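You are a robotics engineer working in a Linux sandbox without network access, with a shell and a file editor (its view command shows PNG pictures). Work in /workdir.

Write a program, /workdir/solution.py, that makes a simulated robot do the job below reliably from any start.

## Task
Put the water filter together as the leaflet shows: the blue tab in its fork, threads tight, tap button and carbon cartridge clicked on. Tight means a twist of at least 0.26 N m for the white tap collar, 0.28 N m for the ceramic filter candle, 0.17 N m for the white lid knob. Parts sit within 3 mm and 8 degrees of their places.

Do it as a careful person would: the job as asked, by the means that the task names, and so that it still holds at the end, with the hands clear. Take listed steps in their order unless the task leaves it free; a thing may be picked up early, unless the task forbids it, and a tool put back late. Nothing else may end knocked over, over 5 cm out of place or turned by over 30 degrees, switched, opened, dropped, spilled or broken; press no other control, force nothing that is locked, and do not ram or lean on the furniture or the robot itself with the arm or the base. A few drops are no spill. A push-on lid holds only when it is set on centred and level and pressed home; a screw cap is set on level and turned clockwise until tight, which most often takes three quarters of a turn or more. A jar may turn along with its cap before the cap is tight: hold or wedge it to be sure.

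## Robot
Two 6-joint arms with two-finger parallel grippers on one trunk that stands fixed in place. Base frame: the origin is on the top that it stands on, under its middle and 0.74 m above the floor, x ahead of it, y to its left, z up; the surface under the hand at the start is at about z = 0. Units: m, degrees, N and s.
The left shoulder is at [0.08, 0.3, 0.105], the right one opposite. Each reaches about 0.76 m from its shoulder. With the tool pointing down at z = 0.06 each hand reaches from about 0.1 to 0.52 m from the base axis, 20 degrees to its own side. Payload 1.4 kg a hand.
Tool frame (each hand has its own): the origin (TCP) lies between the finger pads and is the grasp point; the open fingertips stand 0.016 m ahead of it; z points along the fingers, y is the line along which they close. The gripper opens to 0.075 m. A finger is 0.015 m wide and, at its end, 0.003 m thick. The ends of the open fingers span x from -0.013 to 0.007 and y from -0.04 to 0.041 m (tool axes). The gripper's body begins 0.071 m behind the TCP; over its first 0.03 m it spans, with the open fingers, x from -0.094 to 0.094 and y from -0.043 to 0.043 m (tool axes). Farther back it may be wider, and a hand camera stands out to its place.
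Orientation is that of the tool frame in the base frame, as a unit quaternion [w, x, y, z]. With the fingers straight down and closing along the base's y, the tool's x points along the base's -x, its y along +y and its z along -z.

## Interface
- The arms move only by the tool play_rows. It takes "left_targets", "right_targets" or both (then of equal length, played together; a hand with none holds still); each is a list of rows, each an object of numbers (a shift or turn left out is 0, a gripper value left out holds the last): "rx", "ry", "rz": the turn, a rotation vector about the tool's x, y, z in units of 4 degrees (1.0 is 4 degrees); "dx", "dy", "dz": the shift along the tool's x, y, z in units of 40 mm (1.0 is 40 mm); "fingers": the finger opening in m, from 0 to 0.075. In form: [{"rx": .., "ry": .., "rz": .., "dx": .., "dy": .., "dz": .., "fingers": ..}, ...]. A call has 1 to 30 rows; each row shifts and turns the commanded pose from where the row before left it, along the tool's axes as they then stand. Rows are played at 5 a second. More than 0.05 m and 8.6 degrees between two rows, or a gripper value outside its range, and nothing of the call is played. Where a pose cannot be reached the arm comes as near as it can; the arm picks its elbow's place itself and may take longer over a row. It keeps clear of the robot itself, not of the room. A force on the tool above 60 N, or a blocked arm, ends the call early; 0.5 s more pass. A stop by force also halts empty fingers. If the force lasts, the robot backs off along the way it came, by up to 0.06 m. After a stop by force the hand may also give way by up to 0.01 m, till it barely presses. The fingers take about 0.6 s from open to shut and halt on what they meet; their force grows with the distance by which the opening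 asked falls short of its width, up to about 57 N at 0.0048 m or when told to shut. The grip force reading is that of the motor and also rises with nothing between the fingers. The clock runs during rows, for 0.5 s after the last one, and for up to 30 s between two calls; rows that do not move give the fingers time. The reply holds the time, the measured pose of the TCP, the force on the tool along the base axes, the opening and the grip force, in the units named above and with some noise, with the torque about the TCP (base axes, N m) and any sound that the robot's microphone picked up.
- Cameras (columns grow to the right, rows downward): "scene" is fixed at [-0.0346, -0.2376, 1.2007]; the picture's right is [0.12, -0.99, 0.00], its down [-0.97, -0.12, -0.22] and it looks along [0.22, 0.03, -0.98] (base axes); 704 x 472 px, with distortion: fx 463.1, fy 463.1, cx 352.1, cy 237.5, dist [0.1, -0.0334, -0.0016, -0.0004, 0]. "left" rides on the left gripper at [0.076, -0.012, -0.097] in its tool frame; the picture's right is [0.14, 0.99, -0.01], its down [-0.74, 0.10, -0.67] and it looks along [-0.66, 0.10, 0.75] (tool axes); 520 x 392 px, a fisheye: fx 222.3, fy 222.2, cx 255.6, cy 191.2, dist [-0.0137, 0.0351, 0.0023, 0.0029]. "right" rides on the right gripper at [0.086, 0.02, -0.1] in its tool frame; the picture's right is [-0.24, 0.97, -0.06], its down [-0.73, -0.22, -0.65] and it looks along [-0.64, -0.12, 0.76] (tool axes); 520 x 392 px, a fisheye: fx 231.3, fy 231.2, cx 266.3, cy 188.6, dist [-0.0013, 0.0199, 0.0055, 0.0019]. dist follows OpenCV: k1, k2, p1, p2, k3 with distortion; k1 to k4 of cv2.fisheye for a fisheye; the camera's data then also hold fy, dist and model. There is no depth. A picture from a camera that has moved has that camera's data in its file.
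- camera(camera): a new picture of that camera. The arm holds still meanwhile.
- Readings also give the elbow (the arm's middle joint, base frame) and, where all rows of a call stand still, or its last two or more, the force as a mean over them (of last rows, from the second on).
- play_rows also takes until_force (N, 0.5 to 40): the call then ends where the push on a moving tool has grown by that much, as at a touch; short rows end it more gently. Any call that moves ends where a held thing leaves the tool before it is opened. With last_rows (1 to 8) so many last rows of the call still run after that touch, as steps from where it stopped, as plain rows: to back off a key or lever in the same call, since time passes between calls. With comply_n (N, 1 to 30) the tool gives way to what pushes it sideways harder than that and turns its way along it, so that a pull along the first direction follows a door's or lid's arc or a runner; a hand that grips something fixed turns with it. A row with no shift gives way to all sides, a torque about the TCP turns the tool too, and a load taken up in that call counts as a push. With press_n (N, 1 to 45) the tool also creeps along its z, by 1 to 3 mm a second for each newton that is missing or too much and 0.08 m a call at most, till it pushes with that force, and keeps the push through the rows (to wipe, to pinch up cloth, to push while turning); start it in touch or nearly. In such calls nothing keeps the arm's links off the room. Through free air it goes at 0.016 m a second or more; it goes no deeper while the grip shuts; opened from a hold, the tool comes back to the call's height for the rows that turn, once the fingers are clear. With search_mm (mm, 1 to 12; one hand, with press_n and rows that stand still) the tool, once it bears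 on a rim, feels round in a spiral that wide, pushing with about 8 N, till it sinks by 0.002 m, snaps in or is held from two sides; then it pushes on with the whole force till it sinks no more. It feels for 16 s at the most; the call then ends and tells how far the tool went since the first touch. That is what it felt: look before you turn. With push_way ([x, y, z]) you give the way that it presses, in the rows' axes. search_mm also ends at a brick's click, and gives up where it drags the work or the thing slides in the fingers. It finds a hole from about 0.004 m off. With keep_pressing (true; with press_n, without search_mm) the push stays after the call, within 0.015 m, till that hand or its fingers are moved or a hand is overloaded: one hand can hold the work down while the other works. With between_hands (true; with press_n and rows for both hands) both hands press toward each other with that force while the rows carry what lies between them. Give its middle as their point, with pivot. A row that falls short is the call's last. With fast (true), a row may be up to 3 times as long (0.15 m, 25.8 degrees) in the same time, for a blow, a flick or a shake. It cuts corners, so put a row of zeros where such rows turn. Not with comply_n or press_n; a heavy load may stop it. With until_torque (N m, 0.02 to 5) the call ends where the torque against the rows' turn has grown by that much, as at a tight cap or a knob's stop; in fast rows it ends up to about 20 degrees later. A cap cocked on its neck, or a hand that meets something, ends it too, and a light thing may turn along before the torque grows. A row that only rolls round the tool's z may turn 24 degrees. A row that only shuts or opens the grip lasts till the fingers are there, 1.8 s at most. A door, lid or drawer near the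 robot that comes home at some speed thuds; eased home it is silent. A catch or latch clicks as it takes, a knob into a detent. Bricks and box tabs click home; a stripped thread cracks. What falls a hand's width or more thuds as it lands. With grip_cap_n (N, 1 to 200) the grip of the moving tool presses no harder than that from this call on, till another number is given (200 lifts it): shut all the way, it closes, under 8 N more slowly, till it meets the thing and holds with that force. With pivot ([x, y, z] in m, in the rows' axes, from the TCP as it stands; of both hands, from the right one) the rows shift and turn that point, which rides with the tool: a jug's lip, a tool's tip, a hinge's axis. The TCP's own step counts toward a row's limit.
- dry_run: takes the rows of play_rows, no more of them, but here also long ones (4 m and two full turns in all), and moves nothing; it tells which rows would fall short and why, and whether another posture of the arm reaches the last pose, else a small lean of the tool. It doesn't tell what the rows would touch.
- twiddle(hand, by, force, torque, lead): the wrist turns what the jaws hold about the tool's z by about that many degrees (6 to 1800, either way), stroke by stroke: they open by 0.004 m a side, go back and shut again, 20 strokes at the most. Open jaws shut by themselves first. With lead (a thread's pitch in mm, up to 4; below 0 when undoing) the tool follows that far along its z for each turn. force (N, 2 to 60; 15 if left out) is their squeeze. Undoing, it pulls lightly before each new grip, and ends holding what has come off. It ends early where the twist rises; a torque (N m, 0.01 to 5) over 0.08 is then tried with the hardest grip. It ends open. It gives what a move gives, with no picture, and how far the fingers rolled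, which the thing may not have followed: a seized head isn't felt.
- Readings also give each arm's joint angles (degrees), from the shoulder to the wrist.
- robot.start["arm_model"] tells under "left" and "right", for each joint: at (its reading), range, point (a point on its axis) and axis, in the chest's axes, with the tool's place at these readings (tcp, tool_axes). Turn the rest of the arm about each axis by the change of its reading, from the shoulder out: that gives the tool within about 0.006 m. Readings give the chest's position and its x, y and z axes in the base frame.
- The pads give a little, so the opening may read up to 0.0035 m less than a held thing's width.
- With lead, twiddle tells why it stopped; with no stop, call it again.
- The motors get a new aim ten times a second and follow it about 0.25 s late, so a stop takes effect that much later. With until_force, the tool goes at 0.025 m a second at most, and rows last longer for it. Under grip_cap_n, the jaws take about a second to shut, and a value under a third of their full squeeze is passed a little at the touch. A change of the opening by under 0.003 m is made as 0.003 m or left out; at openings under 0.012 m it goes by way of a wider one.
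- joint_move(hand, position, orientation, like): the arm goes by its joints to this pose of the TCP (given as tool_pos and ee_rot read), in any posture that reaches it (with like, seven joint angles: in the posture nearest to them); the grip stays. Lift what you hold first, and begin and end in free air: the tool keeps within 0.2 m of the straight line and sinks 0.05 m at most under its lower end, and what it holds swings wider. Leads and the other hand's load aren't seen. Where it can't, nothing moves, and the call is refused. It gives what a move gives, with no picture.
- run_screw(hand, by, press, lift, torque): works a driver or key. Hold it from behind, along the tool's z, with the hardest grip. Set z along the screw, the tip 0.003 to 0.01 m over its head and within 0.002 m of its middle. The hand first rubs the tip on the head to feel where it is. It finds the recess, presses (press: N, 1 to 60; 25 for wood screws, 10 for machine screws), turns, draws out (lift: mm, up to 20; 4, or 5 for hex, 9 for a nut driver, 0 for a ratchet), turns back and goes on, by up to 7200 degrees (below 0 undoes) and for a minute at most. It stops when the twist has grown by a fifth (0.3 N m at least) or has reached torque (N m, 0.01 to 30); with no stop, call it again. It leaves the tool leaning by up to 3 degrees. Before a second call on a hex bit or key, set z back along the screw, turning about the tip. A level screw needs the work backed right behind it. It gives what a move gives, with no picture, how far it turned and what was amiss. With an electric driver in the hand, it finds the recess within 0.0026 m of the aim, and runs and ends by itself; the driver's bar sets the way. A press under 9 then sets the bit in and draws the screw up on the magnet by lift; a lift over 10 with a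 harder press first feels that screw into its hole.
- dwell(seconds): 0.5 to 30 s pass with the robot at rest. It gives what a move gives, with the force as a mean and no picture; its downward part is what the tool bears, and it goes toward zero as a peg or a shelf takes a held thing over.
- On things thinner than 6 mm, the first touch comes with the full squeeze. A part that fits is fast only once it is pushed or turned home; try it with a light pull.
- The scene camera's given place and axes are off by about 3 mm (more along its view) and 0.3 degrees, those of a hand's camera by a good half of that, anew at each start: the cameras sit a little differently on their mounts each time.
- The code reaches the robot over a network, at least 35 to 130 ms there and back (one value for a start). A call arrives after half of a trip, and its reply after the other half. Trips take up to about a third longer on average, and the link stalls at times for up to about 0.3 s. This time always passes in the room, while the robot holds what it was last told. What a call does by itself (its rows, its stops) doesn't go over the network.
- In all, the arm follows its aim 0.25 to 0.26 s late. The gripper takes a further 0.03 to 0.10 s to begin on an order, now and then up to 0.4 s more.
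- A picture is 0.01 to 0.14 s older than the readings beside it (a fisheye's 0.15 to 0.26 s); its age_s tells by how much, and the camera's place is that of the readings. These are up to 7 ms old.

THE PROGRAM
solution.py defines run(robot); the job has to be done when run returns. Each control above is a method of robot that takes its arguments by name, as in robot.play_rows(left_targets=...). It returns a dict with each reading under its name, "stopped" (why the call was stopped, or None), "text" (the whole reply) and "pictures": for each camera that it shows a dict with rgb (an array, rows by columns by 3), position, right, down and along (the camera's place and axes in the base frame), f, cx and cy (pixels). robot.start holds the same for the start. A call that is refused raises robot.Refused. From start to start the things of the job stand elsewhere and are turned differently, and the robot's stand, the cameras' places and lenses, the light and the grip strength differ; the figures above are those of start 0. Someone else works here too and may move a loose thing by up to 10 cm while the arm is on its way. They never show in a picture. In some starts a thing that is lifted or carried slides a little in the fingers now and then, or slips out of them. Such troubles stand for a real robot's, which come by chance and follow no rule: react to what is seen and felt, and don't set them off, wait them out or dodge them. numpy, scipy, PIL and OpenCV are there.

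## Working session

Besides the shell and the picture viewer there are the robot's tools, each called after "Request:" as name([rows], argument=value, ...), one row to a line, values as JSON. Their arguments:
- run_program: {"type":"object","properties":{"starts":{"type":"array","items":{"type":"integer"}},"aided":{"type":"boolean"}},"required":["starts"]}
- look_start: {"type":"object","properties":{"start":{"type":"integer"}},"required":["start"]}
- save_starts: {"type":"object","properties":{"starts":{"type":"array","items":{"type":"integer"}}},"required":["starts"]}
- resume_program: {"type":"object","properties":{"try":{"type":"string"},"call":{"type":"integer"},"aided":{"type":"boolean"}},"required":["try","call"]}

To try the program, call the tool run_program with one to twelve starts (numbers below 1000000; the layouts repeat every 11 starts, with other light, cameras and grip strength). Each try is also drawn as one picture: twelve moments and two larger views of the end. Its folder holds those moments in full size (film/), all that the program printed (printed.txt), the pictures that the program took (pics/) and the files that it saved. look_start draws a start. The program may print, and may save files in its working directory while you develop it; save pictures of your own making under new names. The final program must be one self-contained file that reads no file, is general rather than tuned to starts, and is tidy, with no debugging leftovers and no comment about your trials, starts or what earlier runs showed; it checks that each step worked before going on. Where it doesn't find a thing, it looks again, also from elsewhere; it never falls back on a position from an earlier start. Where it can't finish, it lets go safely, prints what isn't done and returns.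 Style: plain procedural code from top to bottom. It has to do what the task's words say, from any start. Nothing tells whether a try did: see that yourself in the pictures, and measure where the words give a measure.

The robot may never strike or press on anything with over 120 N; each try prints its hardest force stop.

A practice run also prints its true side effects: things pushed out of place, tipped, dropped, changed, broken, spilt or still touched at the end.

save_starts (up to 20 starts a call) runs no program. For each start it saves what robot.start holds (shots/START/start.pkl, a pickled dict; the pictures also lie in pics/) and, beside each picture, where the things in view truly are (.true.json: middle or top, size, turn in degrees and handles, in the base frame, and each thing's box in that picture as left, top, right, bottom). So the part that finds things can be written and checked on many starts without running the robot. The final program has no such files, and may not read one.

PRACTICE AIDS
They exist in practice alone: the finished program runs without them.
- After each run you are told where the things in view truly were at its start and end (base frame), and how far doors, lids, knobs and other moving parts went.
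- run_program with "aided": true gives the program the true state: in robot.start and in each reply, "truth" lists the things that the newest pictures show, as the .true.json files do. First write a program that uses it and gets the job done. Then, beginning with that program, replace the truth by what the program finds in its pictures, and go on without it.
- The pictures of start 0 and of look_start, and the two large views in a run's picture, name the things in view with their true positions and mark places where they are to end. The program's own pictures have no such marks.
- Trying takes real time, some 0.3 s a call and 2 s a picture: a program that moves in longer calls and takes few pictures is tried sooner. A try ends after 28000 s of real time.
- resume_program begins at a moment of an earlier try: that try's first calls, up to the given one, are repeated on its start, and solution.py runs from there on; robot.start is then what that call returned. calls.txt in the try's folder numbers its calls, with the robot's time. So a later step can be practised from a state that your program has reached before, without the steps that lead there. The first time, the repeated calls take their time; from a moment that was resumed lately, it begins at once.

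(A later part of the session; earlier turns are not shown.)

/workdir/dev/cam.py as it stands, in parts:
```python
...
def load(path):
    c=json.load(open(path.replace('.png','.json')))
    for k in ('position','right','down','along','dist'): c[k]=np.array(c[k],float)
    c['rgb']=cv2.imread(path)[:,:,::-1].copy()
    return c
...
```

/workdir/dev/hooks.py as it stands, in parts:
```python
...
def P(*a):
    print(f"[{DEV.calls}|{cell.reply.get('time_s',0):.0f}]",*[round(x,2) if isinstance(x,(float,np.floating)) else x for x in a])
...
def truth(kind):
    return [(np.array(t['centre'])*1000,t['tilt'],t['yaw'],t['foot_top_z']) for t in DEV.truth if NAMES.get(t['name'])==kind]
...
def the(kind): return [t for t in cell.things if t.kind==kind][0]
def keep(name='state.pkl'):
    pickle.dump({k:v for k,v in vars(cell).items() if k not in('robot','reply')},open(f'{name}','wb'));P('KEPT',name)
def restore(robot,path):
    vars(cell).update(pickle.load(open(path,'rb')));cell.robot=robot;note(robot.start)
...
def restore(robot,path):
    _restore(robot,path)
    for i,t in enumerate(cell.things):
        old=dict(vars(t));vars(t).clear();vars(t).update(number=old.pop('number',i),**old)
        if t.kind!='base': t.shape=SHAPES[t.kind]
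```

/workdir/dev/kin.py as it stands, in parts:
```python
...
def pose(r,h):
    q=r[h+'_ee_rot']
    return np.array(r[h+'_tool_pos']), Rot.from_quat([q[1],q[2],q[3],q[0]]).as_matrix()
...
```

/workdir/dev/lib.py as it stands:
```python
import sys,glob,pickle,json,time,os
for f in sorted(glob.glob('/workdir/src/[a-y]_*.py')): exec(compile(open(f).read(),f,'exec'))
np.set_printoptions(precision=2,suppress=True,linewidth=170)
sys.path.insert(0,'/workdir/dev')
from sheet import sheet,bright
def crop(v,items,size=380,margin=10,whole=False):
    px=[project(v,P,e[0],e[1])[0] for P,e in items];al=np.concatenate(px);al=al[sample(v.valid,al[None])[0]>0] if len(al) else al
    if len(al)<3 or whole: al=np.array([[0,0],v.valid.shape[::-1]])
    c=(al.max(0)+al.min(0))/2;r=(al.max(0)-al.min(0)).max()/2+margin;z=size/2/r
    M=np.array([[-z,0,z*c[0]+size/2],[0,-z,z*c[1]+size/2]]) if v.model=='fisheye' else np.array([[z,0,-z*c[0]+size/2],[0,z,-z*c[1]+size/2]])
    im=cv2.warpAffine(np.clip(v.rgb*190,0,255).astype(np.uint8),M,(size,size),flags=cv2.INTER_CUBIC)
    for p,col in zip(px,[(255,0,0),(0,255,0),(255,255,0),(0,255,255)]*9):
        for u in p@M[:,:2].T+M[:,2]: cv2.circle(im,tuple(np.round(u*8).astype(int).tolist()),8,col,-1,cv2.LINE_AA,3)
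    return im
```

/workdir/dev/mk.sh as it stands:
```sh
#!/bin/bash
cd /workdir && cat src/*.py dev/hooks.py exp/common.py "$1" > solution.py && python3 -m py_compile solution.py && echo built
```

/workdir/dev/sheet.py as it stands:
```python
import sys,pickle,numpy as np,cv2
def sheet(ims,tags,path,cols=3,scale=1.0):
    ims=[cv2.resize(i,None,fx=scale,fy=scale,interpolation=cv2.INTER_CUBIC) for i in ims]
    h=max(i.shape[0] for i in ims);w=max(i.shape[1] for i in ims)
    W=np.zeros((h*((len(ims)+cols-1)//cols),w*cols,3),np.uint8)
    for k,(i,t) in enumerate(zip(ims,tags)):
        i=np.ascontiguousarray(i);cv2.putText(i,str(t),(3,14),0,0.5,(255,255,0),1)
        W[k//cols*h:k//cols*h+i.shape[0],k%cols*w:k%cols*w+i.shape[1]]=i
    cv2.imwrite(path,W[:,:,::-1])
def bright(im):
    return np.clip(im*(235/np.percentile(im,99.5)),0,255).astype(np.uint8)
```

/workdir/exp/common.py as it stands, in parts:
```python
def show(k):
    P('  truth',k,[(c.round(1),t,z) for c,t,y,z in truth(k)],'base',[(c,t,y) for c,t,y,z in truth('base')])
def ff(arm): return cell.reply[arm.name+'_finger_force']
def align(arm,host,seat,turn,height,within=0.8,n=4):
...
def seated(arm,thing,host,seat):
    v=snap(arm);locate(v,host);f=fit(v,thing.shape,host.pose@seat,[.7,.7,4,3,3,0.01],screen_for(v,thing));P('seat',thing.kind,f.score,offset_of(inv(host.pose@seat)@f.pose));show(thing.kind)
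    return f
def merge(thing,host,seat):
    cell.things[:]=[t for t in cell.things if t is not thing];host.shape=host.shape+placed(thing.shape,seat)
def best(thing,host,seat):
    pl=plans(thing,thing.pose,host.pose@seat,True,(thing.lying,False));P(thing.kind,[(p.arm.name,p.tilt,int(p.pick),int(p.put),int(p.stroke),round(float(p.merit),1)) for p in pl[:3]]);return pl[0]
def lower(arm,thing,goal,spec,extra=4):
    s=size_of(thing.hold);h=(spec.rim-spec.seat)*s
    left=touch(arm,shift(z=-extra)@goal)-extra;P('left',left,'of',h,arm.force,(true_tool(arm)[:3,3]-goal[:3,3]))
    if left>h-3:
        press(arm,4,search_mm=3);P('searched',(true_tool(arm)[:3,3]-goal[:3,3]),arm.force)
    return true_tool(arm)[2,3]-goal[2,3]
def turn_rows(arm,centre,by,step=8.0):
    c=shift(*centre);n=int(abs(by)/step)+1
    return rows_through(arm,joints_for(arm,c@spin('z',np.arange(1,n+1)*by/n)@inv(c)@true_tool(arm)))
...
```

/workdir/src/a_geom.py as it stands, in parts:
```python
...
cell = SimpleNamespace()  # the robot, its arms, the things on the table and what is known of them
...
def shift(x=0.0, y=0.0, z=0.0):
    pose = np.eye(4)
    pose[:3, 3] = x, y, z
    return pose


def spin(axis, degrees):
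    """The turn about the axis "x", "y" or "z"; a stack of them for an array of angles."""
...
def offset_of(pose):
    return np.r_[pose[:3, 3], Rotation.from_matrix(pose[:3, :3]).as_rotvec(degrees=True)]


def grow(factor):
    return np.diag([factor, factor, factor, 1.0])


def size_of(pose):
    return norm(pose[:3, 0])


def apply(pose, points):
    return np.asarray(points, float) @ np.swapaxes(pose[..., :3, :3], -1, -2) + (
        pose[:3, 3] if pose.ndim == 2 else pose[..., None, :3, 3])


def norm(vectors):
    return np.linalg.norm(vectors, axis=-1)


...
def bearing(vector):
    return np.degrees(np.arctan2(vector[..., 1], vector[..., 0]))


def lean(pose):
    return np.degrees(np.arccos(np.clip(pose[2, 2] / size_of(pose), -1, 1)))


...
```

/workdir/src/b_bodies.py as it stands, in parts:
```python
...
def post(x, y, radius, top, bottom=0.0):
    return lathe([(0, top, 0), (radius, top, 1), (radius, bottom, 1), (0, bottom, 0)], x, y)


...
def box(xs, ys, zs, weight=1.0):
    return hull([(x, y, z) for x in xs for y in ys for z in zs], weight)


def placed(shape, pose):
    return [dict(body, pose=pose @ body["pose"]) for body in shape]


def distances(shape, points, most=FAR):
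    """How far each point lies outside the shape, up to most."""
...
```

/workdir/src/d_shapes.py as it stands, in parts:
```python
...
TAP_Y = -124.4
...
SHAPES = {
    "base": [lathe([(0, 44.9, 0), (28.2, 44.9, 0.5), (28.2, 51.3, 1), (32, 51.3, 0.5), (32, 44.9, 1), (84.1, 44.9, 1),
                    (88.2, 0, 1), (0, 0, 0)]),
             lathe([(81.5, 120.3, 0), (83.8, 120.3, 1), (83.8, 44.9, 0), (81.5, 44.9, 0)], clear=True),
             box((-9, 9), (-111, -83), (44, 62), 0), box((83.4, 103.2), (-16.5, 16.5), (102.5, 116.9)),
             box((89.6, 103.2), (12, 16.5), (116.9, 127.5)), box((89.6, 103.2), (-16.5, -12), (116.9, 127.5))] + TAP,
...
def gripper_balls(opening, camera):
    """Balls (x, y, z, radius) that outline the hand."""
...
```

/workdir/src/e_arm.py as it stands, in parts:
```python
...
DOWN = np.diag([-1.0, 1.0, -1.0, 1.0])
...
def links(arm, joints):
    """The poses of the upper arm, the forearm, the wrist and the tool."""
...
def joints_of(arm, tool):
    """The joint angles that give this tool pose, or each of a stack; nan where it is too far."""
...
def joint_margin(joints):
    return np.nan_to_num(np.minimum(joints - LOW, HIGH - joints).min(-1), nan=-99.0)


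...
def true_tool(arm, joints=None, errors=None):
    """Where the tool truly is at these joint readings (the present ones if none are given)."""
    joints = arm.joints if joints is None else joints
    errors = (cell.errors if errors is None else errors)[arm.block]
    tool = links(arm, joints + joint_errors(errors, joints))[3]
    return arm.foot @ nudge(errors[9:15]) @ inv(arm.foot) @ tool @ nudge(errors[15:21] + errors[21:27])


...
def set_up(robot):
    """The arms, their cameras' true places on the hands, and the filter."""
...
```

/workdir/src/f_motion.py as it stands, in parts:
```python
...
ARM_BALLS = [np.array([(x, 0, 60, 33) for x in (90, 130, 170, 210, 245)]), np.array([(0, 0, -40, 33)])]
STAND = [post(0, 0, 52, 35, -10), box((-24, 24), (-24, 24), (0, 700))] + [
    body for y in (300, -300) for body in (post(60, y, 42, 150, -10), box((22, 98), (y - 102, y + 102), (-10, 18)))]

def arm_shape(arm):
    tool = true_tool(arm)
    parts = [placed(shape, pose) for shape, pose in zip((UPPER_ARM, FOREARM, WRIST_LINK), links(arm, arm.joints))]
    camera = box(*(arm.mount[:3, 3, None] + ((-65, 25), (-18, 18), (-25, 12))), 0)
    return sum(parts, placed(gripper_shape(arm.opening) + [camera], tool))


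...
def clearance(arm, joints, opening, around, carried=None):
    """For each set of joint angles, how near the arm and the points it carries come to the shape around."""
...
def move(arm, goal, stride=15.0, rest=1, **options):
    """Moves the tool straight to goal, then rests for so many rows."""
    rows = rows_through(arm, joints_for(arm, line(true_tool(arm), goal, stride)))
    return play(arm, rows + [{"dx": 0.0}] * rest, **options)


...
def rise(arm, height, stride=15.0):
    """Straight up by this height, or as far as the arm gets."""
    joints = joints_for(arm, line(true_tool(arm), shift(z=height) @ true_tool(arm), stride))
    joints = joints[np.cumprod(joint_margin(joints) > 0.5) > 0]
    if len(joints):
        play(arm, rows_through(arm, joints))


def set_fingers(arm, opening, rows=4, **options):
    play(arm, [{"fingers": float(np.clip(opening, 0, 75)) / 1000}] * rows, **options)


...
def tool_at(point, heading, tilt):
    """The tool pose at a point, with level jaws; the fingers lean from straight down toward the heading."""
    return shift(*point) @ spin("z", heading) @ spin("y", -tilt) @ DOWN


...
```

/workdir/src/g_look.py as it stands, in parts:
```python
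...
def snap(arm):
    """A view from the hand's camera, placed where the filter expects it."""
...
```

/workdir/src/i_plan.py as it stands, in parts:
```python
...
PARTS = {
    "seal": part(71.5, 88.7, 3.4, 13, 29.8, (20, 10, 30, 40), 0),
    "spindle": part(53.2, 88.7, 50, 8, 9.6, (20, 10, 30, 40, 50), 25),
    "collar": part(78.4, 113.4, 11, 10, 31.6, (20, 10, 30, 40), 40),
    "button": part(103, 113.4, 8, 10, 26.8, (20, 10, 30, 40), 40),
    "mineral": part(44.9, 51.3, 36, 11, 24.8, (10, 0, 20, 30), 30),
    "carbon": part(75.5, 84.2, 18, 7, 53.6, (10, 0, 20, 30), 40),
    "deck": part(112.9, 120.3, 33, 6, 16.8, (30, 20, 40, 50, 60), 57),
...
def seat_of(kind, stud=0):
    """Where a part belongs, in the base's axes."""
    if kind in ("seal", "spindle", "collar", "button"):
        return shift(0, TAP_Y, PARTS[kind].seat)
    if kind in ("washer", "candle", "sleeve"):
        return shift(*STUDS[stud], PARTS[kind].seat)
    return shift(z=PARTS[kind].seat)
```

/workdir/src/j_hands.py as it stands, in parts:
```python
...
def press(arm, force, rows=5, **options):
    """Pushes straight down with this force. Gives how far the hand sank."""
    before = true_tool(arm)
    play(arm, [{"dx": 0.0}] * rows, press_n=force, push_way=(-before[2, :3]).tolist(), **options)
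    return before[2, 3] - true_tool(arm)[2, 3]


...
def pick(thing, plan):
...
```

```bash
cd /workdir; cut -c1-200 runs/017_start6/printed.txt | head -16
```

```text
[1|352] 4 [ 0.2 -1.4  9.8] [ 0.9 -1.1  0.9]
[2|353] 4 [ 0.6 -0.7  8. ] [ 0.9 -1.1  3.7]
[3|355] 5 [ 0.8 -0.7  1.6] [ 0.7 -0.7  2.4]
[4|356] 6 [ 0.9 -0.6  0.9] [ 0.8 -1.   7.3]
[5|358] 7 [ 1.1 -0.4  0.9] [ 0.8 -1.1  7.5]
[6|359] 8 [ 1.1 -0.4  0.6] [ 0.2 -0.   9.3]
[7|360] 10 [ 1.1 -0.4  0.4] [-0.1  0.2 11.2]
[8|360]   truth button [(array([246., -28., 110.]), 0, [0.101, 0.119])] base [(array([340., -15.,  61.]), 0, -79.0)]
[9|362] pull [ 0.8 -1.   0.4] [-1.4  2.9  5.7]
[10|362]   truth button [(array([246., -28., 110.]), 0, [0.102, 0.119])] base [(array([340., -15.,  61.]), 0, -79.0)]
[11|364] pull [ 0.8 -1.   0.8] [-0.9  1.8  3.5]
[12|364]   truth button [(array([246., -28., 110.]), 0, [0.102, 0.119])] base [(array([340., -15.,  61.]), 0, -79.0)]
[13|365] pull [ 0.4 -1.4  1.1] [-1.4  2.3 -0.8]
[14|365]   truth button [(array([246., -28., 110.]), 0, [0.102, 0.119])] base [(array([340., -15.,  61.]), 0, -79.0)]
[15|367] pull [ 0.4 -1.2  1.9] [ 0.1  1.  -0.9]
[16|367]   truth button [(array([246., -28., 111.]), 0, [0.102, 0.12])] base [(array([340., -15.,  61.]), 0, -79.0)]
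```

```bash
cd /workdir; cat > exp/e9.py <<'EOF'
def experiment(robot):
    restore(robot,'/workdir/runs/016_start6/button_above.pkl');base=the('base');arm=cell.arms[0];thing=arm.load;plan=cell.plan;kind='button';seat=seat_of(kind)
    def z(): return (true_tool(arm)@thing.hold)[:3,3]-(base.pose@seat)[:3,3]
    press(arm,8,12);P(z(),arm.force);g=true_tool(arm)
    for k in range(4):
        move(arm,shift(z=3)@true_tool(arm),rest=3);P('pull',z(),arm.force);snap(arm);show(kind)
    press(arm,12,12);P(z(),arm.force)
    set_fingers(arm,arm.opening+12);arm.load=None;rise(arm,30);s=size_of(base.pose)
    def at(z,tilt=20): return base.pose@shift(0,TAP_Y,z)@grow(1/s)@spin('z',plan.put)@spin('y',-tilt)@DOWN@shift(-6,0,-16.5)
    set_fingers(arm,6);move(arm,at(128))
    for f in (10,20,25,30,35,40):
        press(arm,f,5);P(f,true_tool(arm)[:3,3]-at(123)[:3,3],arm.force);snap(arm);show(kind)
        if truth('base')[0][1]>2: break
    rise(arm,35);set_fingers(arm,45)
    seated(arm,thing,base,seat);merge(thing,base,seat@shift(z=2.4));keep('button.pkl')
EOF
dev/mk.sh exp/e9.py
```

```text
built
```

Request:
resume_program(try="016_start6", call=208, aided=true)

```text
start 6: the program ran to its end; ended at 383 s after 29 calls; force stops 0; side effects: none; picture: runs/018_start6/film.png
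truly, at the start (base frame, m): filter base middle [0.341, -0.016, 0.061], turned -78.0 degrees; red tap seal middle [0.172, -0.004, 0.001], turned -61.0 degrees; tap spindle middle [0.271, 0.136, 0.028], turned -157.0 degrees; mineral stone cartridge middle [0.338, 0.214, 0.018], turned -98.0 degrees; candle deck middle [0.508, 0.499, 0.021], turned -87.0 degrees; black rubber washer middle [0.202, 0.152, 0.001], turned -155.0 degrees; blue mesh sleeve middle [0.308, 0.333, 0.032], turned -130.0 degrees; black rubber washer middle [0.263, -0.179, 0.001], turned 176.0 degrees; blue mesh sleeve middle [0.369, -0.424, 0.032], turned 19.0 degrees; black rubber washer middle [0.207, -0.149, 0.001], turned -65.0 degrees; blue mesh sleeve middle [0.205, -0.398, 0.032], turned 137.0 degrees; clear upper tank middle [0.486, 0.231, 0.055], turned 175.0 degrees; blue filter lid middle [0.454, -0.236, 0.022], turned -30.0 degrees; white tap collar middle [0.354, 0.283, 0.009], turned -110.0 degrees; blue tap button middle [0.152, 0.076, 0.008], turned -144.0 degrees; black carbon cartridge middle [0.146, 0.404, 0.013], turned -171.0 degrees
truly, at the end (base frame, m): filter base middle [0.34, -0.015, 0.061], turned -78.0 degrees; red tap seal middle [0.245, -0.028, 0.073], turned -170.0 degrees; mineral stone cartridge middle [0.338, 0.214, 0.018], turned -98.0 degrees; candle deck middle [0.508, 0.499, 0.021], turned -87.0 degrees; black rubber washer middle [0.202, 0.152, 0.001], turned -155.0 degrees; blue mesh sleeve middle [0.308, 0.333, 0.032], turned -130.0 degrees; black rubber washer middle [0.263, -0.179, 0.001], turned 176.0 degrees; blue mesh sleeve middle [0.369, -0.424, 0.032], turned 19.0 degrees; black rubber washer middle [0.207, -0.149, 0.001], turned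 -65.0 degrees; blue mesh sleeve middle [0.205, -0.398, 0.032], turned 137.0 degrees; clear upper tank middle [0.486, 0.231, 0.055], turned 175.0 degrees; blue filter lid middle [0.454, -0.236, 0.022], turned -30.0 degrees; white tap collar middle [0.245, -0.028, 0.085], turned -150.0 degrees; blue tap button middle [0.246, -0.028, 0.109], turned -140.0 degrees; black carbon cartridge middle [0.146, 0.404, 0.013], turned -171.0 degrees; ceramic filter candle middle [0.501, -0.052, 0.017], turned -142.0 degrees
[1|354] [ 0.6 -0.8  0.4] [ 0.4 -0.2  5.8]
[2|355] pull [ 0.8 -0.6  1.1] [-1.2  2.5  0.6]
[3|355]   truth button [(array([246., -28., 110.]), 0, [0.102, 0.119])] base [(array([340., -15.,  61.]), 0, -79.0)]
[4|356] pull [ 0.6 -0.9  2.4] [-1.2  2.5 -0.8]
[5|356]   truth button [(array([246., -28., 112.]), 0, [0.103, 0.12])] base [(array([340., -15.,  61.]), 0, -79.0)]
[6|358] pull [ 0.7 -1.2  5.2] [-0.7  1.5 -0.9]
[7|358]   truth button [(array([246., -28., 114.]), 1, [0.105, 0.123])] base [(array([340., -15.,  61.]), 0, -79.0)]
[8|360] pull [ 0.9 -1.   8.3] [ 0.   0.7 -1.2]
[9|360]   truth button [(array([246., -28., 117.]), 1, [0.109, 0.126])] base [(array([340., -15.,  61.]), 0, -79.0)]
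[10|363] [ 0.8 -0.8 -0.2] [-0.5  0.6 10.9]
[15|371] 10 [-0.7  0.5 -2.3] [ 0.6 -0.7  7.8]
[16|371]   truth button [(array([246., -28., 110.]), 0, [0.102, 0.119])] base [(array([340., -15.,  61.]), 0, -79.0)]
[17|373] 20 [-0.7  0.8 -4. ] [-1.6  2.2 19.1]
[18|373]   truth button [(array([246., -28., 110.]), 0, [0.101, 0.119])] base [(array([340., -15.,  61.]), 0, -79.0)]
[19|374] 25 [-0.7  0.7 -6.5] [-2.2  3.6 23.6]
[20|374]   truth button [(array([246., -28., 110.]), 0, [0.101, 0.119])] base [(array([340., -15.,  61.]), 0, -79.0)]
[21|376] 30 [ -0.7   2.  -10.6] [-2.6  4.6 28.3]
[22|376]   truth button [(array([246., -28., 110.]), 0, [0.101, 0.119])] base [(array([340., -15.,  61.]), 0, -79.0)]
[23|376]   >> heard: snap | heard=snap
[23|378] 35 [ -1.    2.2 -12.2] [-3.4  5.5 34.6]
[24|378]   truth button [(array([246., -28., 109.]), 0, [0.1, 0.118])] base [(array([340., -15.,  61.]), 0, -78.0)]
[25|380] 40 [ -1.8   2.  -13. ] [-4.   6.2 40.1]
[26|380]   truth button [(array([245., -29., 109.]), 1, [0.1, 0.118])] base [(array([340., -15.,  62.]), 1, -78.0)]
[29|383] seat button 0.83 [ 0.4 -0.   0.5  0.1 -0.2 -0. ]
[29|383]   truth button [(array([246., -28., 109.]), 0, [0.1, 0.118])] base [(array([340., -15.,  61.]), 0, -78.0)]
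[29|383] KEPT button.pkl
real 58 cpu 1 {'play_rows+press+load': [2, 13, 6], 'play_rows+load': [5, 12, 8], 'camera': [11, 8, 0], 'play_rows': [5, 6, 8], 'play_rows+press': [6, 17, 10]}
```

```bash
cd /workdir; cut -c1-200 runs/018_start6/printed.txt | head -12
```

```text
[1|354] [ 0.6 -0.8  0.4] [ 0.4 -0.2  5.8]
[2|355] pull [ 0.8 -0.6  1.1] [-1.2  2.5  0.6]
[3|355]   truth button [(array([246., -28., 110.]), 0, [0.102, 0.119])] base [(array([340., -15.,  61.]), 0, -79.0)]
[4|356] pull [ 0.6 -0.9  2.4] [-1.2  2.5 -0.8]
[5|356]   truth button [(array([246., -28., 112.]), 0, [0.103, 0.12])] base [(array([340., -15.,  61.]), 0, -79.0)]
[6|358] pull [ 0.7 -1.2  5.2] [-0.7  1.5 -0.9]
[7|358]   truth button [(array([246., -28., 114.]), 1, [0.105, 0.123])] base [(array([340., -15.,  61.]), 0, -79.0)]
[8|360] pull [ 0.9 -1.   8.3] [ 0.   0.7 -1.2]
[9|360]   truth button [(array([246., -28., 117.]), 1, [0.109, 0.126])] base [(array([340., -15.,  61.]), 0, -79.0)]
[10|363] [ 0.8 -0.8 -0.2] [-0.5  0.6 10.9]
[15|371] 10 [-0.7  0.5 -2.3] [ 0.6 -0.7  7.8]
[16|371]   truth button [(array([246., -28., 110.]), 0, [0.102, 0.119])] base [(array([340., -15.,  61.]), 0, -79.0)]
```

```bash
cd /workdir; sed -i 's/"button": part(103,/"button": part(104,/' src/i_plan.py
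python3 - <<'EOF'
s=open('/workdir/exp/common.py').read()
a=s.index('def lower(');b=s.index('def turn_rows')
s=s[:a]+'''def lower(arm,thing,goal,spec,force=4,search=3):
    left=lambda: true_tool(arm)[2,3]-goal[2,3]
    for k in range(6):
        sunk=press(arm,force,int(np.clip(left()/2+2,3,30)));P('sunk',sunk,'left',true_tool(arm)[:3,3]-goal[:3,3],arm.force)
        if left()<2.5: break
        if arm.force[2]>0.6*force:
            press(arm,force,search_mm=search);P('searched',(true_tool(arm)[:3,3]-goal[:3,3]),arm.force)
            if left()<2.5 or k>1: break
    return left()
def own(thing,host,seat):
    thing.shape=placed(thing.shape,seat);thing.pose=host.pose.copy()
def release(arm,up=35):
    set_fingers(arm,arm.opening+12,3);arm.load=None;rise(arm,up)
'''+s[b:]
open('/workdir/exp/common.py','w').write(s)
s=open('/workdir/src/g_look.py').read()
EOF
cat > exp/e10.py <<'EOF'
def experiment(robot):
    restore(robot,'/workdir/runs/018_start6/button.pkl');base=the('base')
    for kind in ('mineral','carbon','deck'):
        host=the('mineral') if kind=='carbon' else base
        thing=the(kind);seat=seat_of(kind);spec=PARTS[kind];plan=best(thing,host,seat);arm=plan.arm
        pick(thing,plan);P('picked',arm.opening,ff(arm),'width',spec.width*size_of(thing.pose))
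        goal=align(arm,host,seat,plan.put*(kind!='deck'),spec.rim-spec.seat+8,0.8)
        cell.plan=plan;keep(f'{kind}_above.pkl')
        lower(arm,thing,goal,spec)
        if kind=='carbon':
            for f in (10,15,20,25,30,35,40,45):
                press(arm,f,4);P(f,true_tool(arm)[:3,3]-goal[:3,3],arm.force)
                if cell.reply.get('heard'): break
            press(arm,3,6);P(true_tool(arm)[:3,3]-goal[:3,3],arm.force)
        release(arm)
        seated(arm,thing,host,seat)
        if kind=='carbon': merge(thing,host,seat)
        else: own(thing,host,seat)
        keep(f'{kind}.pkl')
EOF
dev/mk.sh exp/e10.py; tail -1 runs/018_start6/calls.txt
```

```text
built
237 382.8 s camera
```

Request:
resume_program(try="018_start6", call=237, aided=true)

```text
start 6: the program crashed; ended at 417 s after 23 calls; force stops 0; side effects: none; picture: runs/019_start6/film.png
truly, at the start (base frame, m): filter base middle [0.341, -0.016, 0.061], turned -78.0 degrees; red tap seal middle [0.172, -0.004, 0.001], turned -61.0 degrees; tap spindle middle [0.271, 0.136, 0.028], turned -157.0 degrees; mineral stone cartridge middle [0.338, 0.214, 0.018], turned -98.0 degrees; candle deck middle [0.508, 0.499, 0.021], turned -87.0 degrees; black rubber washer middle [0.202, 0.152, 0.001], turned -155.0 degrees; blue mesh sleeve middle [0.308, 0.333, 0.032], turned -130.0 degrees; black rubber washer middle [0.263, -0.179, 0.001], turned 176.0 degrees; blue mesh sleeve middle [0.369, -0.424, 0.032], turned 19.0 degrees; black rubber washer middle [0.207, -0.149, 0.001], turned -65.0 degrees; blue mesh sleeve middle [0.205, -0.398, 0.032], turned 137.0 degrees; clear upper tank middle [0.486, 0.231, 0.055], turned 175.0 degrees; blue filter lid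 middle [0.454, -0.236, 0.022], turned -30.0 degrees; white tap collar middle [0.354, 0.283, 0.009], turned -110.0 degrees; blue tap button middle [0.152, 0.076, 0.008], turned -144.0 degrees; black carbon cartridge middle [0.146, 0.404, 0.013], turned -171.0 degrees
truly, at the end (base frame, m): filter base middle [0.34, -0.015, 0.061], turned -78.0 degrees; mineral stone cartridge middle [0.363, -0.003, 0.064], turned -139.0 degrees; candle deck middle [0.508, 0.499, 0.021], turned -87.0 degrees; black rubber washer middle [0.202, 0.152, 0.001], turned -155.0 degrees; blue mesh sleeve middle [0.308, 0.333, 0.032], turned -130.0 degrees; black rubber washer middle [0.263, -0.179, 0.001], turned 176.0 degrees; blue mesh sleeve middle [0.369, -0.424, 0.032], turned 19.0 degrees; black rubber washer middle [0.207, -0.149, 0.001], turned -65.0 degrees; blue mesh sleeve middle [0.205, -0.398, 0.032], turned 137.0 degrees; clear upper tank middle [0.486, 0.231, 0.055], turned 175.0 degrees; blue filter lid middle [0.454, -0.236, 0.022], turned -30.0 degrees; white tap collar middle [0.245, -0.028, 0.085], turned -150.0 degrees; blue tap button middle [0.246, -0.028, 0.109], turned -140.0 degrees; black carbon cartridge middle [0.146, 0.404, 0.013], turned -171.0 degrees; ceramic filter candle middle [0.501, -0.052, 0.017], turned -142.0 degrees; ceramic filter candle middle [0.5, 0.055, 0.017], turned -113.0 degrees
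[0|383] mineral [('left', 20, 100, 40, 0, 32.9), ('left', 30, 80, 40, 0, 32.1), ('left', 10, 30, 40, 0, 31.3)]
[8|396] picked 23.6 27.5 width 23.96
[10|399] align 0.59 0.52 hold change [ 0.1 -0.  -0.7  0.1  0.1  0. ] err [ 1.9  1.1 -0.5] lean 0.35 part [363.8  -1.3  57.5] open 23.6
[10|399]   truth mineral [(array([365.,  -2.,  75.]), 1, [0.056, 0.095])] base [(array([340., -15.,  61.]), 0, -78.0)]
[12|401] align 0.59 0.49 hold change [ 0.  -0.  -0.1  0.1  0.1  0. ] err [-0.2  0.5 -1.5] lean 0.33 part [361.8  -2.   56.6] open 23.6
[12|401]   truth mineral [(array([363.,  -3.,  74.]), 1, [0.055, 0.094])] base [(array([340., -15.,  61.]), 0, -78.0)]
[12|401] KEPT mineral_above.pkl
[13|403] sunk 9.69 left [-0.5  0.4  3.2] [ 2.  -2.   1.2]
[14|405] sunk 1.39 left [-0.3  0.5  1.8] [ 1.4 -1.1  2.2]
[17|407] seat mineral 0.61 [ 0.1  0.1  2.   0.9 -0.3 -0. ]
[17|407]   truth mineral [(array([363.,  -3.,  64.]), 0, [0.044, 0.083])] base [(array([340., -15.,  61.]), 0, -78.0)]
[17|407] KEPT mineral.pkl
[17|407] carbon [('left', 20, -180, 40, 0, 31.7), ('left', 30, -180, 40, 0, 29.9), ('left', 10, 170, 40, 0, 28.1)]
[23|416]   >> left hand out of reach, approached as far as the arm can: row 1 (row 1: the arm would meet the robot's body; short by 0.004 m and 0.0 degrees)
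real 80 cpu 3 {'play_rows': [12, 13, 22], 'camera': [5, 3, 0], 'play_rows+load': [4, 7, 8], 'play_rows+press+load': [2, 5, 4]}
Traceback (most recent call last):
  File "solution.py", line 989, in run
    try: experiment(Spy(robot))
         ~~~~~~~~~~^^^^^^^^^^^^
  File "solution.py", line 1044, in experiment
    pick(thing,plan);P('picked',arm.opening,ff(arm),'width',spec.width*size_of(thing.pose))
    ~~~~^^^^^^^^^^^^
  File "solution.py", line 923, in pick
    touch(arm, grasp())
    ~~~~~^^^^^^^^^^^^^^
  File "solution.py", line 886, in touch
    if not move(arm, goal, stride=4.5, rest=0, until_force=force) or arm.force[2] > 0.3 * force:
           ~~~~^^^^^^^^^^^^^^^^^^^^^^^^^^^^^^^^^^^^^^^^^^^^^^^^^^
  File "solution.py", line 613, in move
    return play(arm, rows + [{"dx": 0.0}] * rest, **options)
  File "solution.py", line 576, in play
    raise Trouble(f"the {arm.name} arm does not reach there")
<run_path>.Trouble: the left arm does not reach there
```

```bash
cd /workdir; cut -c1-200 runs/019_start6/printed.txt | grep -v "  truth" | head -40
```

```text
[0|383] mineral [('left', 20, 100, 40, 0, 32.9), ('left', 30, 80, 40, 0, 32.1), ('left', 10, 30, 40, 0, 31.3)]
[8|396] picked 23.6 27.5 width 23.96
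[10|399] align 0.59 0.52 hold change [ 0.1 -0.  -0.7  0.1  0.1  0. ] err [ 1.9  1.1 -0.5] lean 0.35 part [363.8  -1.3  57.5] open 23.6
[12|401] align 0.59 0.49 hold change [ 0.  -0.  -0.1  0.1  0.1  0. ] err [-0.2  0.5 -1.5] lean 0.33 part [361.8  -2.   56.6] open 23.6
[12|401] KEPT mineral_above.pkl
[13|403] sunk 9.69 left [-0.5  0.4  3.2] [ 2.  -2.   1.2]
[14|405] sunk 1.39 left [-0.3  0.5  1.8] [ 1.4 -1.1  2.2]
[17|407] seat mineral 0.61 [ 0.1  0.1  2.   0.9 -0.3 -0. ]
[17|407] KEPT mineral.pkl
[17|407] carbon [('left', 20, -180, 40, 0, 31.7), ('left', 30, -180, 40, 0, 29.9), ('left', 10, 170, 40, 0, 28.1)]
[23|416]   >> left hand out of reach, approached as far as the arm can: row 1 (row 1: the arm would meet the robot's body; short by 0.004 m and 0.0 degrees)
real 80 cpu 3 {'play_rows': [12, 13, 22], 'camera': [5, 3, 0], 'play_rows+load': [4, 7, 8], 'play_rows+press+load': [2, 5, 4]}
Traceback (most recent call last):
  File "solution.py", line 989, in run
    try: experiment(Spy(robot))
         ~~~~~~~~~~^^^^^^^^^^^^
  File "solution.py", line 1044, in experiment
    pick(thing,plan);P('picked',arm.opening,ff(arm),'width',spec.width*size_of(thing.pose))
    ~~~~^^^^^^^^^^^^
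  File "solution.py", line 923, in pick
    touch(arm, grasp())
    ~~~~~^^^^^^^^^^^^^^
  File "solution.py", line 886, in touch
    if not move(arm, goal, stride=4.5, rest=0, until_force=force) or arm.force[2] > 0.3 * force:
           ~~~~^^^^^^^^^^^^^^^^^^^^^^^^^^^^^^^^^^^^^^^^^^^^^^^^^^
  File "solution.py", line 613, in move
    return play(arm, rows + [{"dx": 0.0}] * rest, **options)
  File "solution.py", line 576, in play
    raise Trouble(f"the {arm.name} arm does not reach there")
<run_path>.Trouble: the left arm does not reach there
```

```bash
cd /workdir; sed -i 's/"mineral": part(44.9, 51.3/"mineral": part(46.5, 51.3/; s/"carbon": part(75.5, 84.2/"carbon": part(77.1, 85.8/' src/i_plan.py
cat > exp/e11.py <<'EOF'
def experiment(robot):
    set_up(robot.r);cell.clutter=[];rng=np.random.default_rng(0);out=[]
    R=robot.r
    for it in range(900):
        arm=cell.arms[it%2]
        while True:
            if it%4<2:
                b=rng.uniform(-120,140)*arm.side;r=rng.uniform(70,200);p=arm.foot[:3,3]+r*np.array([np.cos(np.radians(b)),np.sin(np.radians(b)),0])
            else: p=np.array([rng.uniform(-20,200),rng.uniform(-60,220)*arm.side,0])
            p[2]=rng.uniform(10,90);b=bearing(p-arm.foot[:3,3])
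            T=tool_at(p,b+rng.uniform(-110,110),rng.choice([0,10,20,30,40,50,60]));q=joints_of(arm,T)
            if joint_margin(q)<3: continue
            c=clearance(arm,q[None],45,STAND)[0]
            if -8<c: break
        up=q.copy();up[1]-=0
        mid=joints_of(arm,shift(*(arm.foot[:3,3]+(p-arm.foot[:3,3])*[1,1,0]/norm((p-arm.foot[:3,3])[:2])*0))@spin('z',b if it%4<2 else b+25*arm.side)@tool_at((300,0,130),0,20))
        qs=np.r_[np.linspace(arm.joints,mid,6)[1:],np.linspace(mid,q,9)[1:]]
        poses=links(arm,qs)[3];here=arm.read;rows=[]
        for Q in poses:
            rows.append(dict(zip(("dx","dy","dz","rx","ry","rz"),(offset_of(inv(here)@Q)/(40,40,40,4,4,4)).tolist())));here=Q
        try: d=R.dry_run(**{arm.name+'_targets':rows})
        except R.Refused as e: print('refused',e);continue
        out.append((arm.name,qs,c,d['text']))
        if it<4: print(d.keys(),round(c),d['text'][:600])
    pickle.dump(out,open('dry.pkl','wb'))
EOF
dev/mk.sh exp/e11.py
```

```text
built
```

Request:
run_program(starts=[6], aided=true)

```text
start 6: the program ran to its end; ended at 92 s after 900 calls; force stops 0; side effects: none; picture: runs/020_start6/film.png
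truly, at the start (base frame, m): filter base middle [0.341, -0.016, 0.061], turned -78.0 degrees; red tap seal middle [0.172, -0.004, 0.001], turned -61.0 degrees; tap spindle middle [0.271, 0.136, 0.028], turned -157.0 degrees; mineral stone cartridge middle [0.338, 0.214, 0.018], turned -98.0 degrees; candle deck middle [0.508, 0.499, 0.021], turned -87.0 degrees; black rubber washer middle [0.202, 0.152, 0.001], turned -155.0 degrees; blue mesh sleeve middle [0.308, 0.333, 0.032], turned -130.0 degrees; black rubber washer middle [0.263, -0.179, 0.001], turned 176.0 degrees; blue mesh sleeve middle [0.369, -0.424, 0.032], turned 19.0 degrees; black rubber washer middle [0.207, -0.149, 0.001], turned -65.0 degrees; blue mesh sleeve middle [0.205, -0.398, 0.032], turned 137.0 degrees; clear upper tank middle [0.486, 0.231, 0.055], turned 175.0 degrees; blue filter lid middle [0.454, -0.236, 0.022], turned -30.0 degrees; white tap collar middle [0.354, 0.283, 0.009], turned -110.0 degrees; blue tap button middle [0.152, 0.076, 0.008], turned -144.0 degrees; black carbon cartridge middle [0.146, 0.404, 0.013], turned -171.0 degrees
truly, at the end (base frame, m): filter base middle [0.341, -0.016, 0.061], turned -78.0 degrees; red tap seal middle [0.172, -0.004, 0.001], turned -61.0 degrees; tap spindle middle [0.271, 0.136, 0.028], turned -157.0 degrees; mineral stone cartridge middle [0.338, 0.214, 0.018], turned -98.0 degrees; candle deck middle [0.508, 0.499, 0.021], turned -87.0 degrees; black rubber washer middle [0.202, 0.152, 0.001], turned -155.0 degrees; blue mesh sleeve middle [0.308, 0.333, 0.032], turned -130.0 degrees; black rubber washer middle [0.263, -0.179, 0.001], turned 176.0 degrees; blue mesh sleeve middle [0.369, -0.424, 0.032], turned 19.0 degrees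; black rubber washer middle [0.207, -0.149, 0.001], turned -65.0 degrees; blue mesh sleeve middle [0.205, -0.398, 0.032], turned 137.0 degrees; clear upper tank middle [0.486, 0.231, 0.055], turned 175.0 degrees; blue filter lid middle [0.454, -0.236, 0.022], turned -30.0 degrees; white tap collar middle [0.354, 0.283, 0.009], turned -110.0 degrees; blue tap button middle [0.152, 0.076, 0.008], turned -144.0 degrees; black carbon cartridge middle [0.146, 0.404, 0.013], turned -171.0 degrees
dict_keys(['stopped', 'text', 'left hand would fall short', 'truth', 'pictures']) 6 left hand would fall short: row 12, 13 (row 12: the arm would meet the robot's body; short by 0.012 m and 5.0 degrees; no clear posture reaches the last pose from here)
dict_keys(['stopped', 'text', 'every row is in reach', 'truth', 'pictures']) 4 every row is in reach
dict_keys(['stopped', 'text', 'every row is in reach', 'truth', 'pictures']) 22 every row is in reach
dict_keys(['stopped', 'text', 'right hand would fall short', 'truth', 'pictures']) -6 right hand would fall short: row 11, 12, 13 (row 11: the arm would meet the robot's body; short by 0.015 m and 5.0 degrees; no clear posture reaches the last pose from here)
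real 127 cpu 5 {}
```

```bash
cd /workdir; cat > /tmp/an.py <<'EOF'
exec(open('/workdir/dev/lib.py').read())
import re,collections
class R: start=pickle.load(open('/workdir/shots/6/start.pkl','rb'))
set_up(R);cell.clutter=[]
D=pickle.load(open('/workdir/runs/020_start6/dry.pkl','rb'))
print(collections.Counter(re.sub(r'[\d.]+','#',t.split('(')[1].split(';')[0]) if '(' in t else t for _,_,_,t in D))
X=[]
for name,qs,c,t in D:
    arm=cell.arms[name=='right'];bad=[int(x) for x in re.findall(r'\d+',t.split('(')[0])] if '(' in t else []
    for i in range(5,13):
        if bad and i+1>bad[0]: break
        X.append((name=='right',*qs[i],bool(bad) and i+1==bad[0]))
X=np.array(X);np.save('/tmp/dry.npy',X);print(len(X),X[:,-1].sum())
def parts(arm,q,opening=75):
    tools=links(arm,q)[3];gb=gripper_balls(opening,arm.mount[:3,3])
    groups={'fing':(tools,gb[gb[:,3]==0]),'body':(tools,gb[gb[:,3]==19]),'neck':(tools,gb[gb[:,3]==33]),'cam':(tools,gb[(gb[:,3]==10)|(gb[:,3]==24)]),'fore':(links(arm,q)[1],ARM_BALLS[0]),'wr':(links(arm,q)[2],ARM_BALLS[1])}
    out={}
    for k,(T,b) in groups.items():
        pts=apply(T,b[:,:3])
        for n,s in zip(('disc','pole','colL','plL','colR','plR'),STAND):
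            out[k,n]=(distances([s],pts)-b[:,3]).min(1)
    return out
for side in (0,1):
    Y=X[X[:,0]==side];o=parts(cell.arms[side],Y[:,1:7]);bad=Y[:,-1]>0
    keys=list(o);M=np.array([o[k] for k in keys]).T
    print('side',side)
    okmin=M[~bad].min(0)
    for k,m in zip(keys,okmin):
        if m<25: print(' ',k,'min ok',round(m,1))
    near=M[bad].argmin(1)
    for j in set(near): print('  bad nearest',keys[j],np.sort(M[bad][near==j,j]).round(0)[-14:],(near==j).sum())
EOF
python3 /tmp/an.py
```

```text
Counter({'every row is in reach': 584, "row #: the arm would meet the robot's body": 316})
6359 255.0
side 0
  ('fing', 'disc') min ok 7.0
  ('fing', 'pole') min ok -22.6
  ('fing', 'colL') min ok 14.6
  ('fing', 'plL') min ok 13.0
  ('body', 'pole') min ok -30.2
  ('body', 'colL') min ok 11.6
  ('neck', 'pole') min ok -4.0
  ('neck', 'colL') min ok 18.3
  ('cam', 'disc') min ok 0.1
  ('cam', 'pole') min ok -37.0
  ('cam', 'colL') min ok -10.8
  ('cam', 'plL') min ok 2.8
  ('fore', 'pole') min ok -3.8
  ('wr', 'pole') min ok -4.2
  bad nearest ('fing', 'disc') [-9. -1.] 2
  bad nearest ('fing', 'pole') [-23. -21. -20. -19. -18. -17. -15. -14. -10.  -9.  -6.  -6.   1.   8.] 14
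  bad nearest ('fing', 'colL') [12. 12. 14. 14. 15. 15. 15. 16. 16. 16. 19. 20. 22. 24.] 32
  bad nearest ('fing', 'plL') [ 3.  4.  4.  6.  7.  7.  8.  9. 12. 12. 14. 15. 16. 17.] 17
  bad nearest ('body', 'pole') [-33. -30. -28. -28. -28. -27. -24. -24. -23. -23. -21.  -2.  -1.  16.] 17
  bad nearest ('body', 'colL') [-6.  5.  8. 12. 17. 19.] 6
  bad nearest ('neck', 'disc') [27. 27. 27. 27.] 4
  bad nearest ('cam', 'pole') [-25.] 1
  bad nearest ('cam', 'colL') [ 5.  5.  5.  6.  6.  7. 12. 14. 15. 16. 17. 17. 18. 20.] 23
  bad nearest ('cam', 'plL') [ 7. 19.] 2
side 1
  ('fing', 'disc') min ok 3.4
  ('fing', 'pole') min ok -23.3
  ('fing', 'colR') min ok 11.0
  ('fing', 'plR') min ok 4.5
  ('body', 'pole') min ok -26.3
  ('body', 'colR') min ok -0.9
  ('neck', 'pole') min ok -9.0
  ('neck', 'colR') min ok 8.2
  ('cam', 'disc') min ok -5.8
  ('cam', 'pole') min ok -30.2
  ('cam', 'colR') min ok -5.4
  ('cam', 'plR') min ok 1.3
  ('fore', 'pole') min ok -1.8
  ('wr', 'pole') min ok -6.0
  ('wr', 'colR') min ok 21.4
  bad nearest ('fing', 'disc') [-11.  -4.  -3.] 3
  bad nearest ('fing', 'pole') [-22. -21. -17. -16. -15.  -9.  -7.  -6.  -1.  -0.   2.] 11
  bad nearest ('fing', 'colR') [11. 11. 12. 13. 14. 14. 15. 16. 17. 19. 21. 23. 26. 26.] 25
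  bad nearest ('fing', 'plR') [ 9.  9. 11. 12. 12. 14. 15. 15. 16. 17. 17. 17. 17. 21.] 27
  bad nearest ('body', 'pole') [-33. -33. -30. -30. -30. -29. -29. -28. -25. -24. -20. -15.  -1.  12.] 22
  bad nearest ('body', 'colR') [-4. -2.  3.  4.  7.  9.] 6
  bad nearest ('neck', 'disc') [27. 27. 27. 27.] 4
  bad nearest ('neck', 'pole') [-4.] 1
  bad nearest ('neck', 'colR') [6.] 1
  bad nearest ('cam', 'pole') [-7.] 1
  bad nearest ('cam', 'colR') [ 6.  7.  8.  9. 10. 10. 11. 11. 12. 12. 13. 14. 18. 19.] 30
  bad nearest ('cam', 'plR') [-3.  1.  3.  4.  7. 14.] 6
```

```bash
cd /workdir; cat > /tmp/an2.py <<'EOF'
exec(open('/workdir/dev/lib.py').read())
class R: start=pickle.load(open('/workdir/shots/6/start.pkl','rb'))
set_up(R);cell.clutter=[]
X=np.load('/tmp/dry.npy');PT=[];RAD=[];B=[]
for side in (0,1):
    Y=X[X[:,0]==side];arm=cell.arms[side];q=Y[:,1:7];L=links(arm,q);gb=gripper_balls(75,arm.mount[:3,3])
    groups=[(L[3],gb),(L[1],ARM_BALLS[0]),(L[2],ARM_BALLS[1])]
    p=np.concatenate([apply(T,b[:,:3]) for T,b in groups],1);r=np.concatenate([b[:,3] for T,b in groups]);p[...,1]*=arm.side
    PT.append(p);B.append(Y[:,-1]>0)
p=np.concatenate(PT).astype(np.float32);bad=np.concatenate(B);r=r.astype(np.float32)
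def cyl(x,y,R,H): return (np.maximum(np.hypot(p[...,0]-x,p[...,1]-y)-R,p[...,2]-H)-r).min(1)
def bx(x0,x1,hy,H,y=300): return (np.maximum(np.maximum(np.maximum(x0-p[...,0],p[...,0]-x1),np.abs(p[...,1]-y)-hy),p[...,2]-H)-r).min(1)
pole=np.minimum(bx(-24,24,24,700,0),cyl(0,0,52,35));use=pole>1.5
p=p[use];bad=bad[use];print(len(bad),bad.sum())
keep=bad|(np.minimum(cyl(60,300,42,150),np.minimum(cyl(0,0,52,35),bx(22,98,102,18)))<45);p=p[keep];bad=bad[keep];print(len(bad))
def gaps(v): return np.minimum.reduce([cyl(v[0],300,v[1],v[2]),bx(v[3],v[4],v[5],v[6]),cyl(0,0,v[7],v[8])])
def cost(v):
    g=gaps(v);return 3*np.clip(g[bad]-1,0,3).sum()+np.clip(2-g[~bad],0,3).sum()
v=np.array([60,60,170,10,112,118,34,60,50.]);c=cost(v);rng=np.random.default_rng(0)
for it in range(2500):
    w=v+rng.normal(size=9)*rng.choice([2,6,15])*(rng.random(9)<0.3);cw=cost(w)
    if cw<=c: v,c=w,cw
g=gaps(v);print(v,c,np.sort(g[bad])[-12:],(g[~bad]<1.5).sum(),np.percentile(g[~bad&(g<1.5)],[0,10,50]))
EOF
python3 /tmp/an2.py
```

```text
6073 187
1636
[ 65.43  59.69 107.47  31.3   99.89 103.63  56.61  52.76  47.37] 333.49570612845696 [ 2.15  2.23  3.1   4.18  6.5   7.66  9.17 10.33 11.98 22.12 39.21 39.42] 88 [-14.7  -10.12  -3.07]
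```

```bash
cd /workdir; sed -i '/^v=np.array/,$d' /tmp/an2.py; cat >> /tmp/an2.py <<'EOF'
Q=np.concatenate([X[X[:,0]==s] for s in (0,1)])[use][keep]
v=[64,61,112,22,102,106,57,54,50]
g=np.minimum(gaps(v),cyl(60,300,42,150));print((g[~bad]<1.5).sum())
for i in np.flatnonzero(bad&(g>1.5)):
    arm=cell.arms[int(Q[i,0])];T=links(arm,Q[i,1:7])[3];print(round(float(g[i]),1),Q[i,:7].round(0),T[:3,3].round(0),round(lean(T@DOWN)))
EOF
python3 /tmp/an2.py
```

```text
6073 187
1636
143
6.2 [  0. -15. -26. 135.  68.  90.  -4.] [178. 336.  75.] 2
3.2 [  0. -98. -36. 137.  77.  80. -74.] [ 30. 413.  88.] 10
17.4 [  0.   4. -26. 133.  70.  90.  -8.] [184. 297.  86.] 2
9.1 [  0.  99.  -8. 139.  51. 130.  93.] [100.  88.  23.] 40
1.8 [  0.  32. -32. 146.  65.  80. -83.] [177. 245.  40.] 10
3.3 [  0. -57. -38. 135.  80.  81. -74.] [106. 401.  98.] 9
2.9 [  1. -99. -37. 137.  79.  80. -87.] [  27. -411.   85.] 10
20.9 [  1. 104.  -9. 129.  68. 126.  84.] [  74. -104.   65.] 37
3.0 [  1. -59. -41. 138.  73.  86. -26.] [ 105. -389.   90.] 11
```

```bash
cd /workdir; python3 - <<'EOF'
s=open('src/f_motion.py').read()
a=s.index('STAND =');b=s.index('def arm_shape')
s=s[:a]+'''STAND = [post(0, 0, 54, 50, -10), box((-24, 24), (-24, 24), (0, 700))] + [
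    body for y in (300, -300)
    for body in (post(64, y, 61, 112, -10), post(60, y, 46, 160), box((22, 102), (y - 106, y + 106), (-10, 57)))]


'''+s[b:]
open('src/f_motion.py','w').write(s)
s=open('exp/e10.py').read()
s=s.replace("018_start6/button.pkl');base=the('base')","019_start6/mineral.pkl');base=the('base');m=the('mineral');m.shape=placed(SHAPES['mineral'],seat_of('mineral'))").replace("('mineral','carbon','deck')","('carbon','deck')")
open('exp/e10.py','w').write(s)
s=open('dev/hooks.py').read()
s=s.replace("if t.kind!='base': t.shape=SHAPES[t.kind]","if t.kind!='base' and len(t.shape)==len(SHAPES[t.kind]) and np.allclose(t.shape[0]['pose'],SHAPES[t.kind][0]['pose']): t.shape=SHAPES[t.kind]")
open('dev/hooks.py','w').write(s)
EOF
dev/mk.sh exp/e10.py; sed -n 253,255p runs/019_start6/calls.txt
```

```text
built
253 407.2 s play_rows
254 407.3 s camera
255 412.8 s play_rows
```

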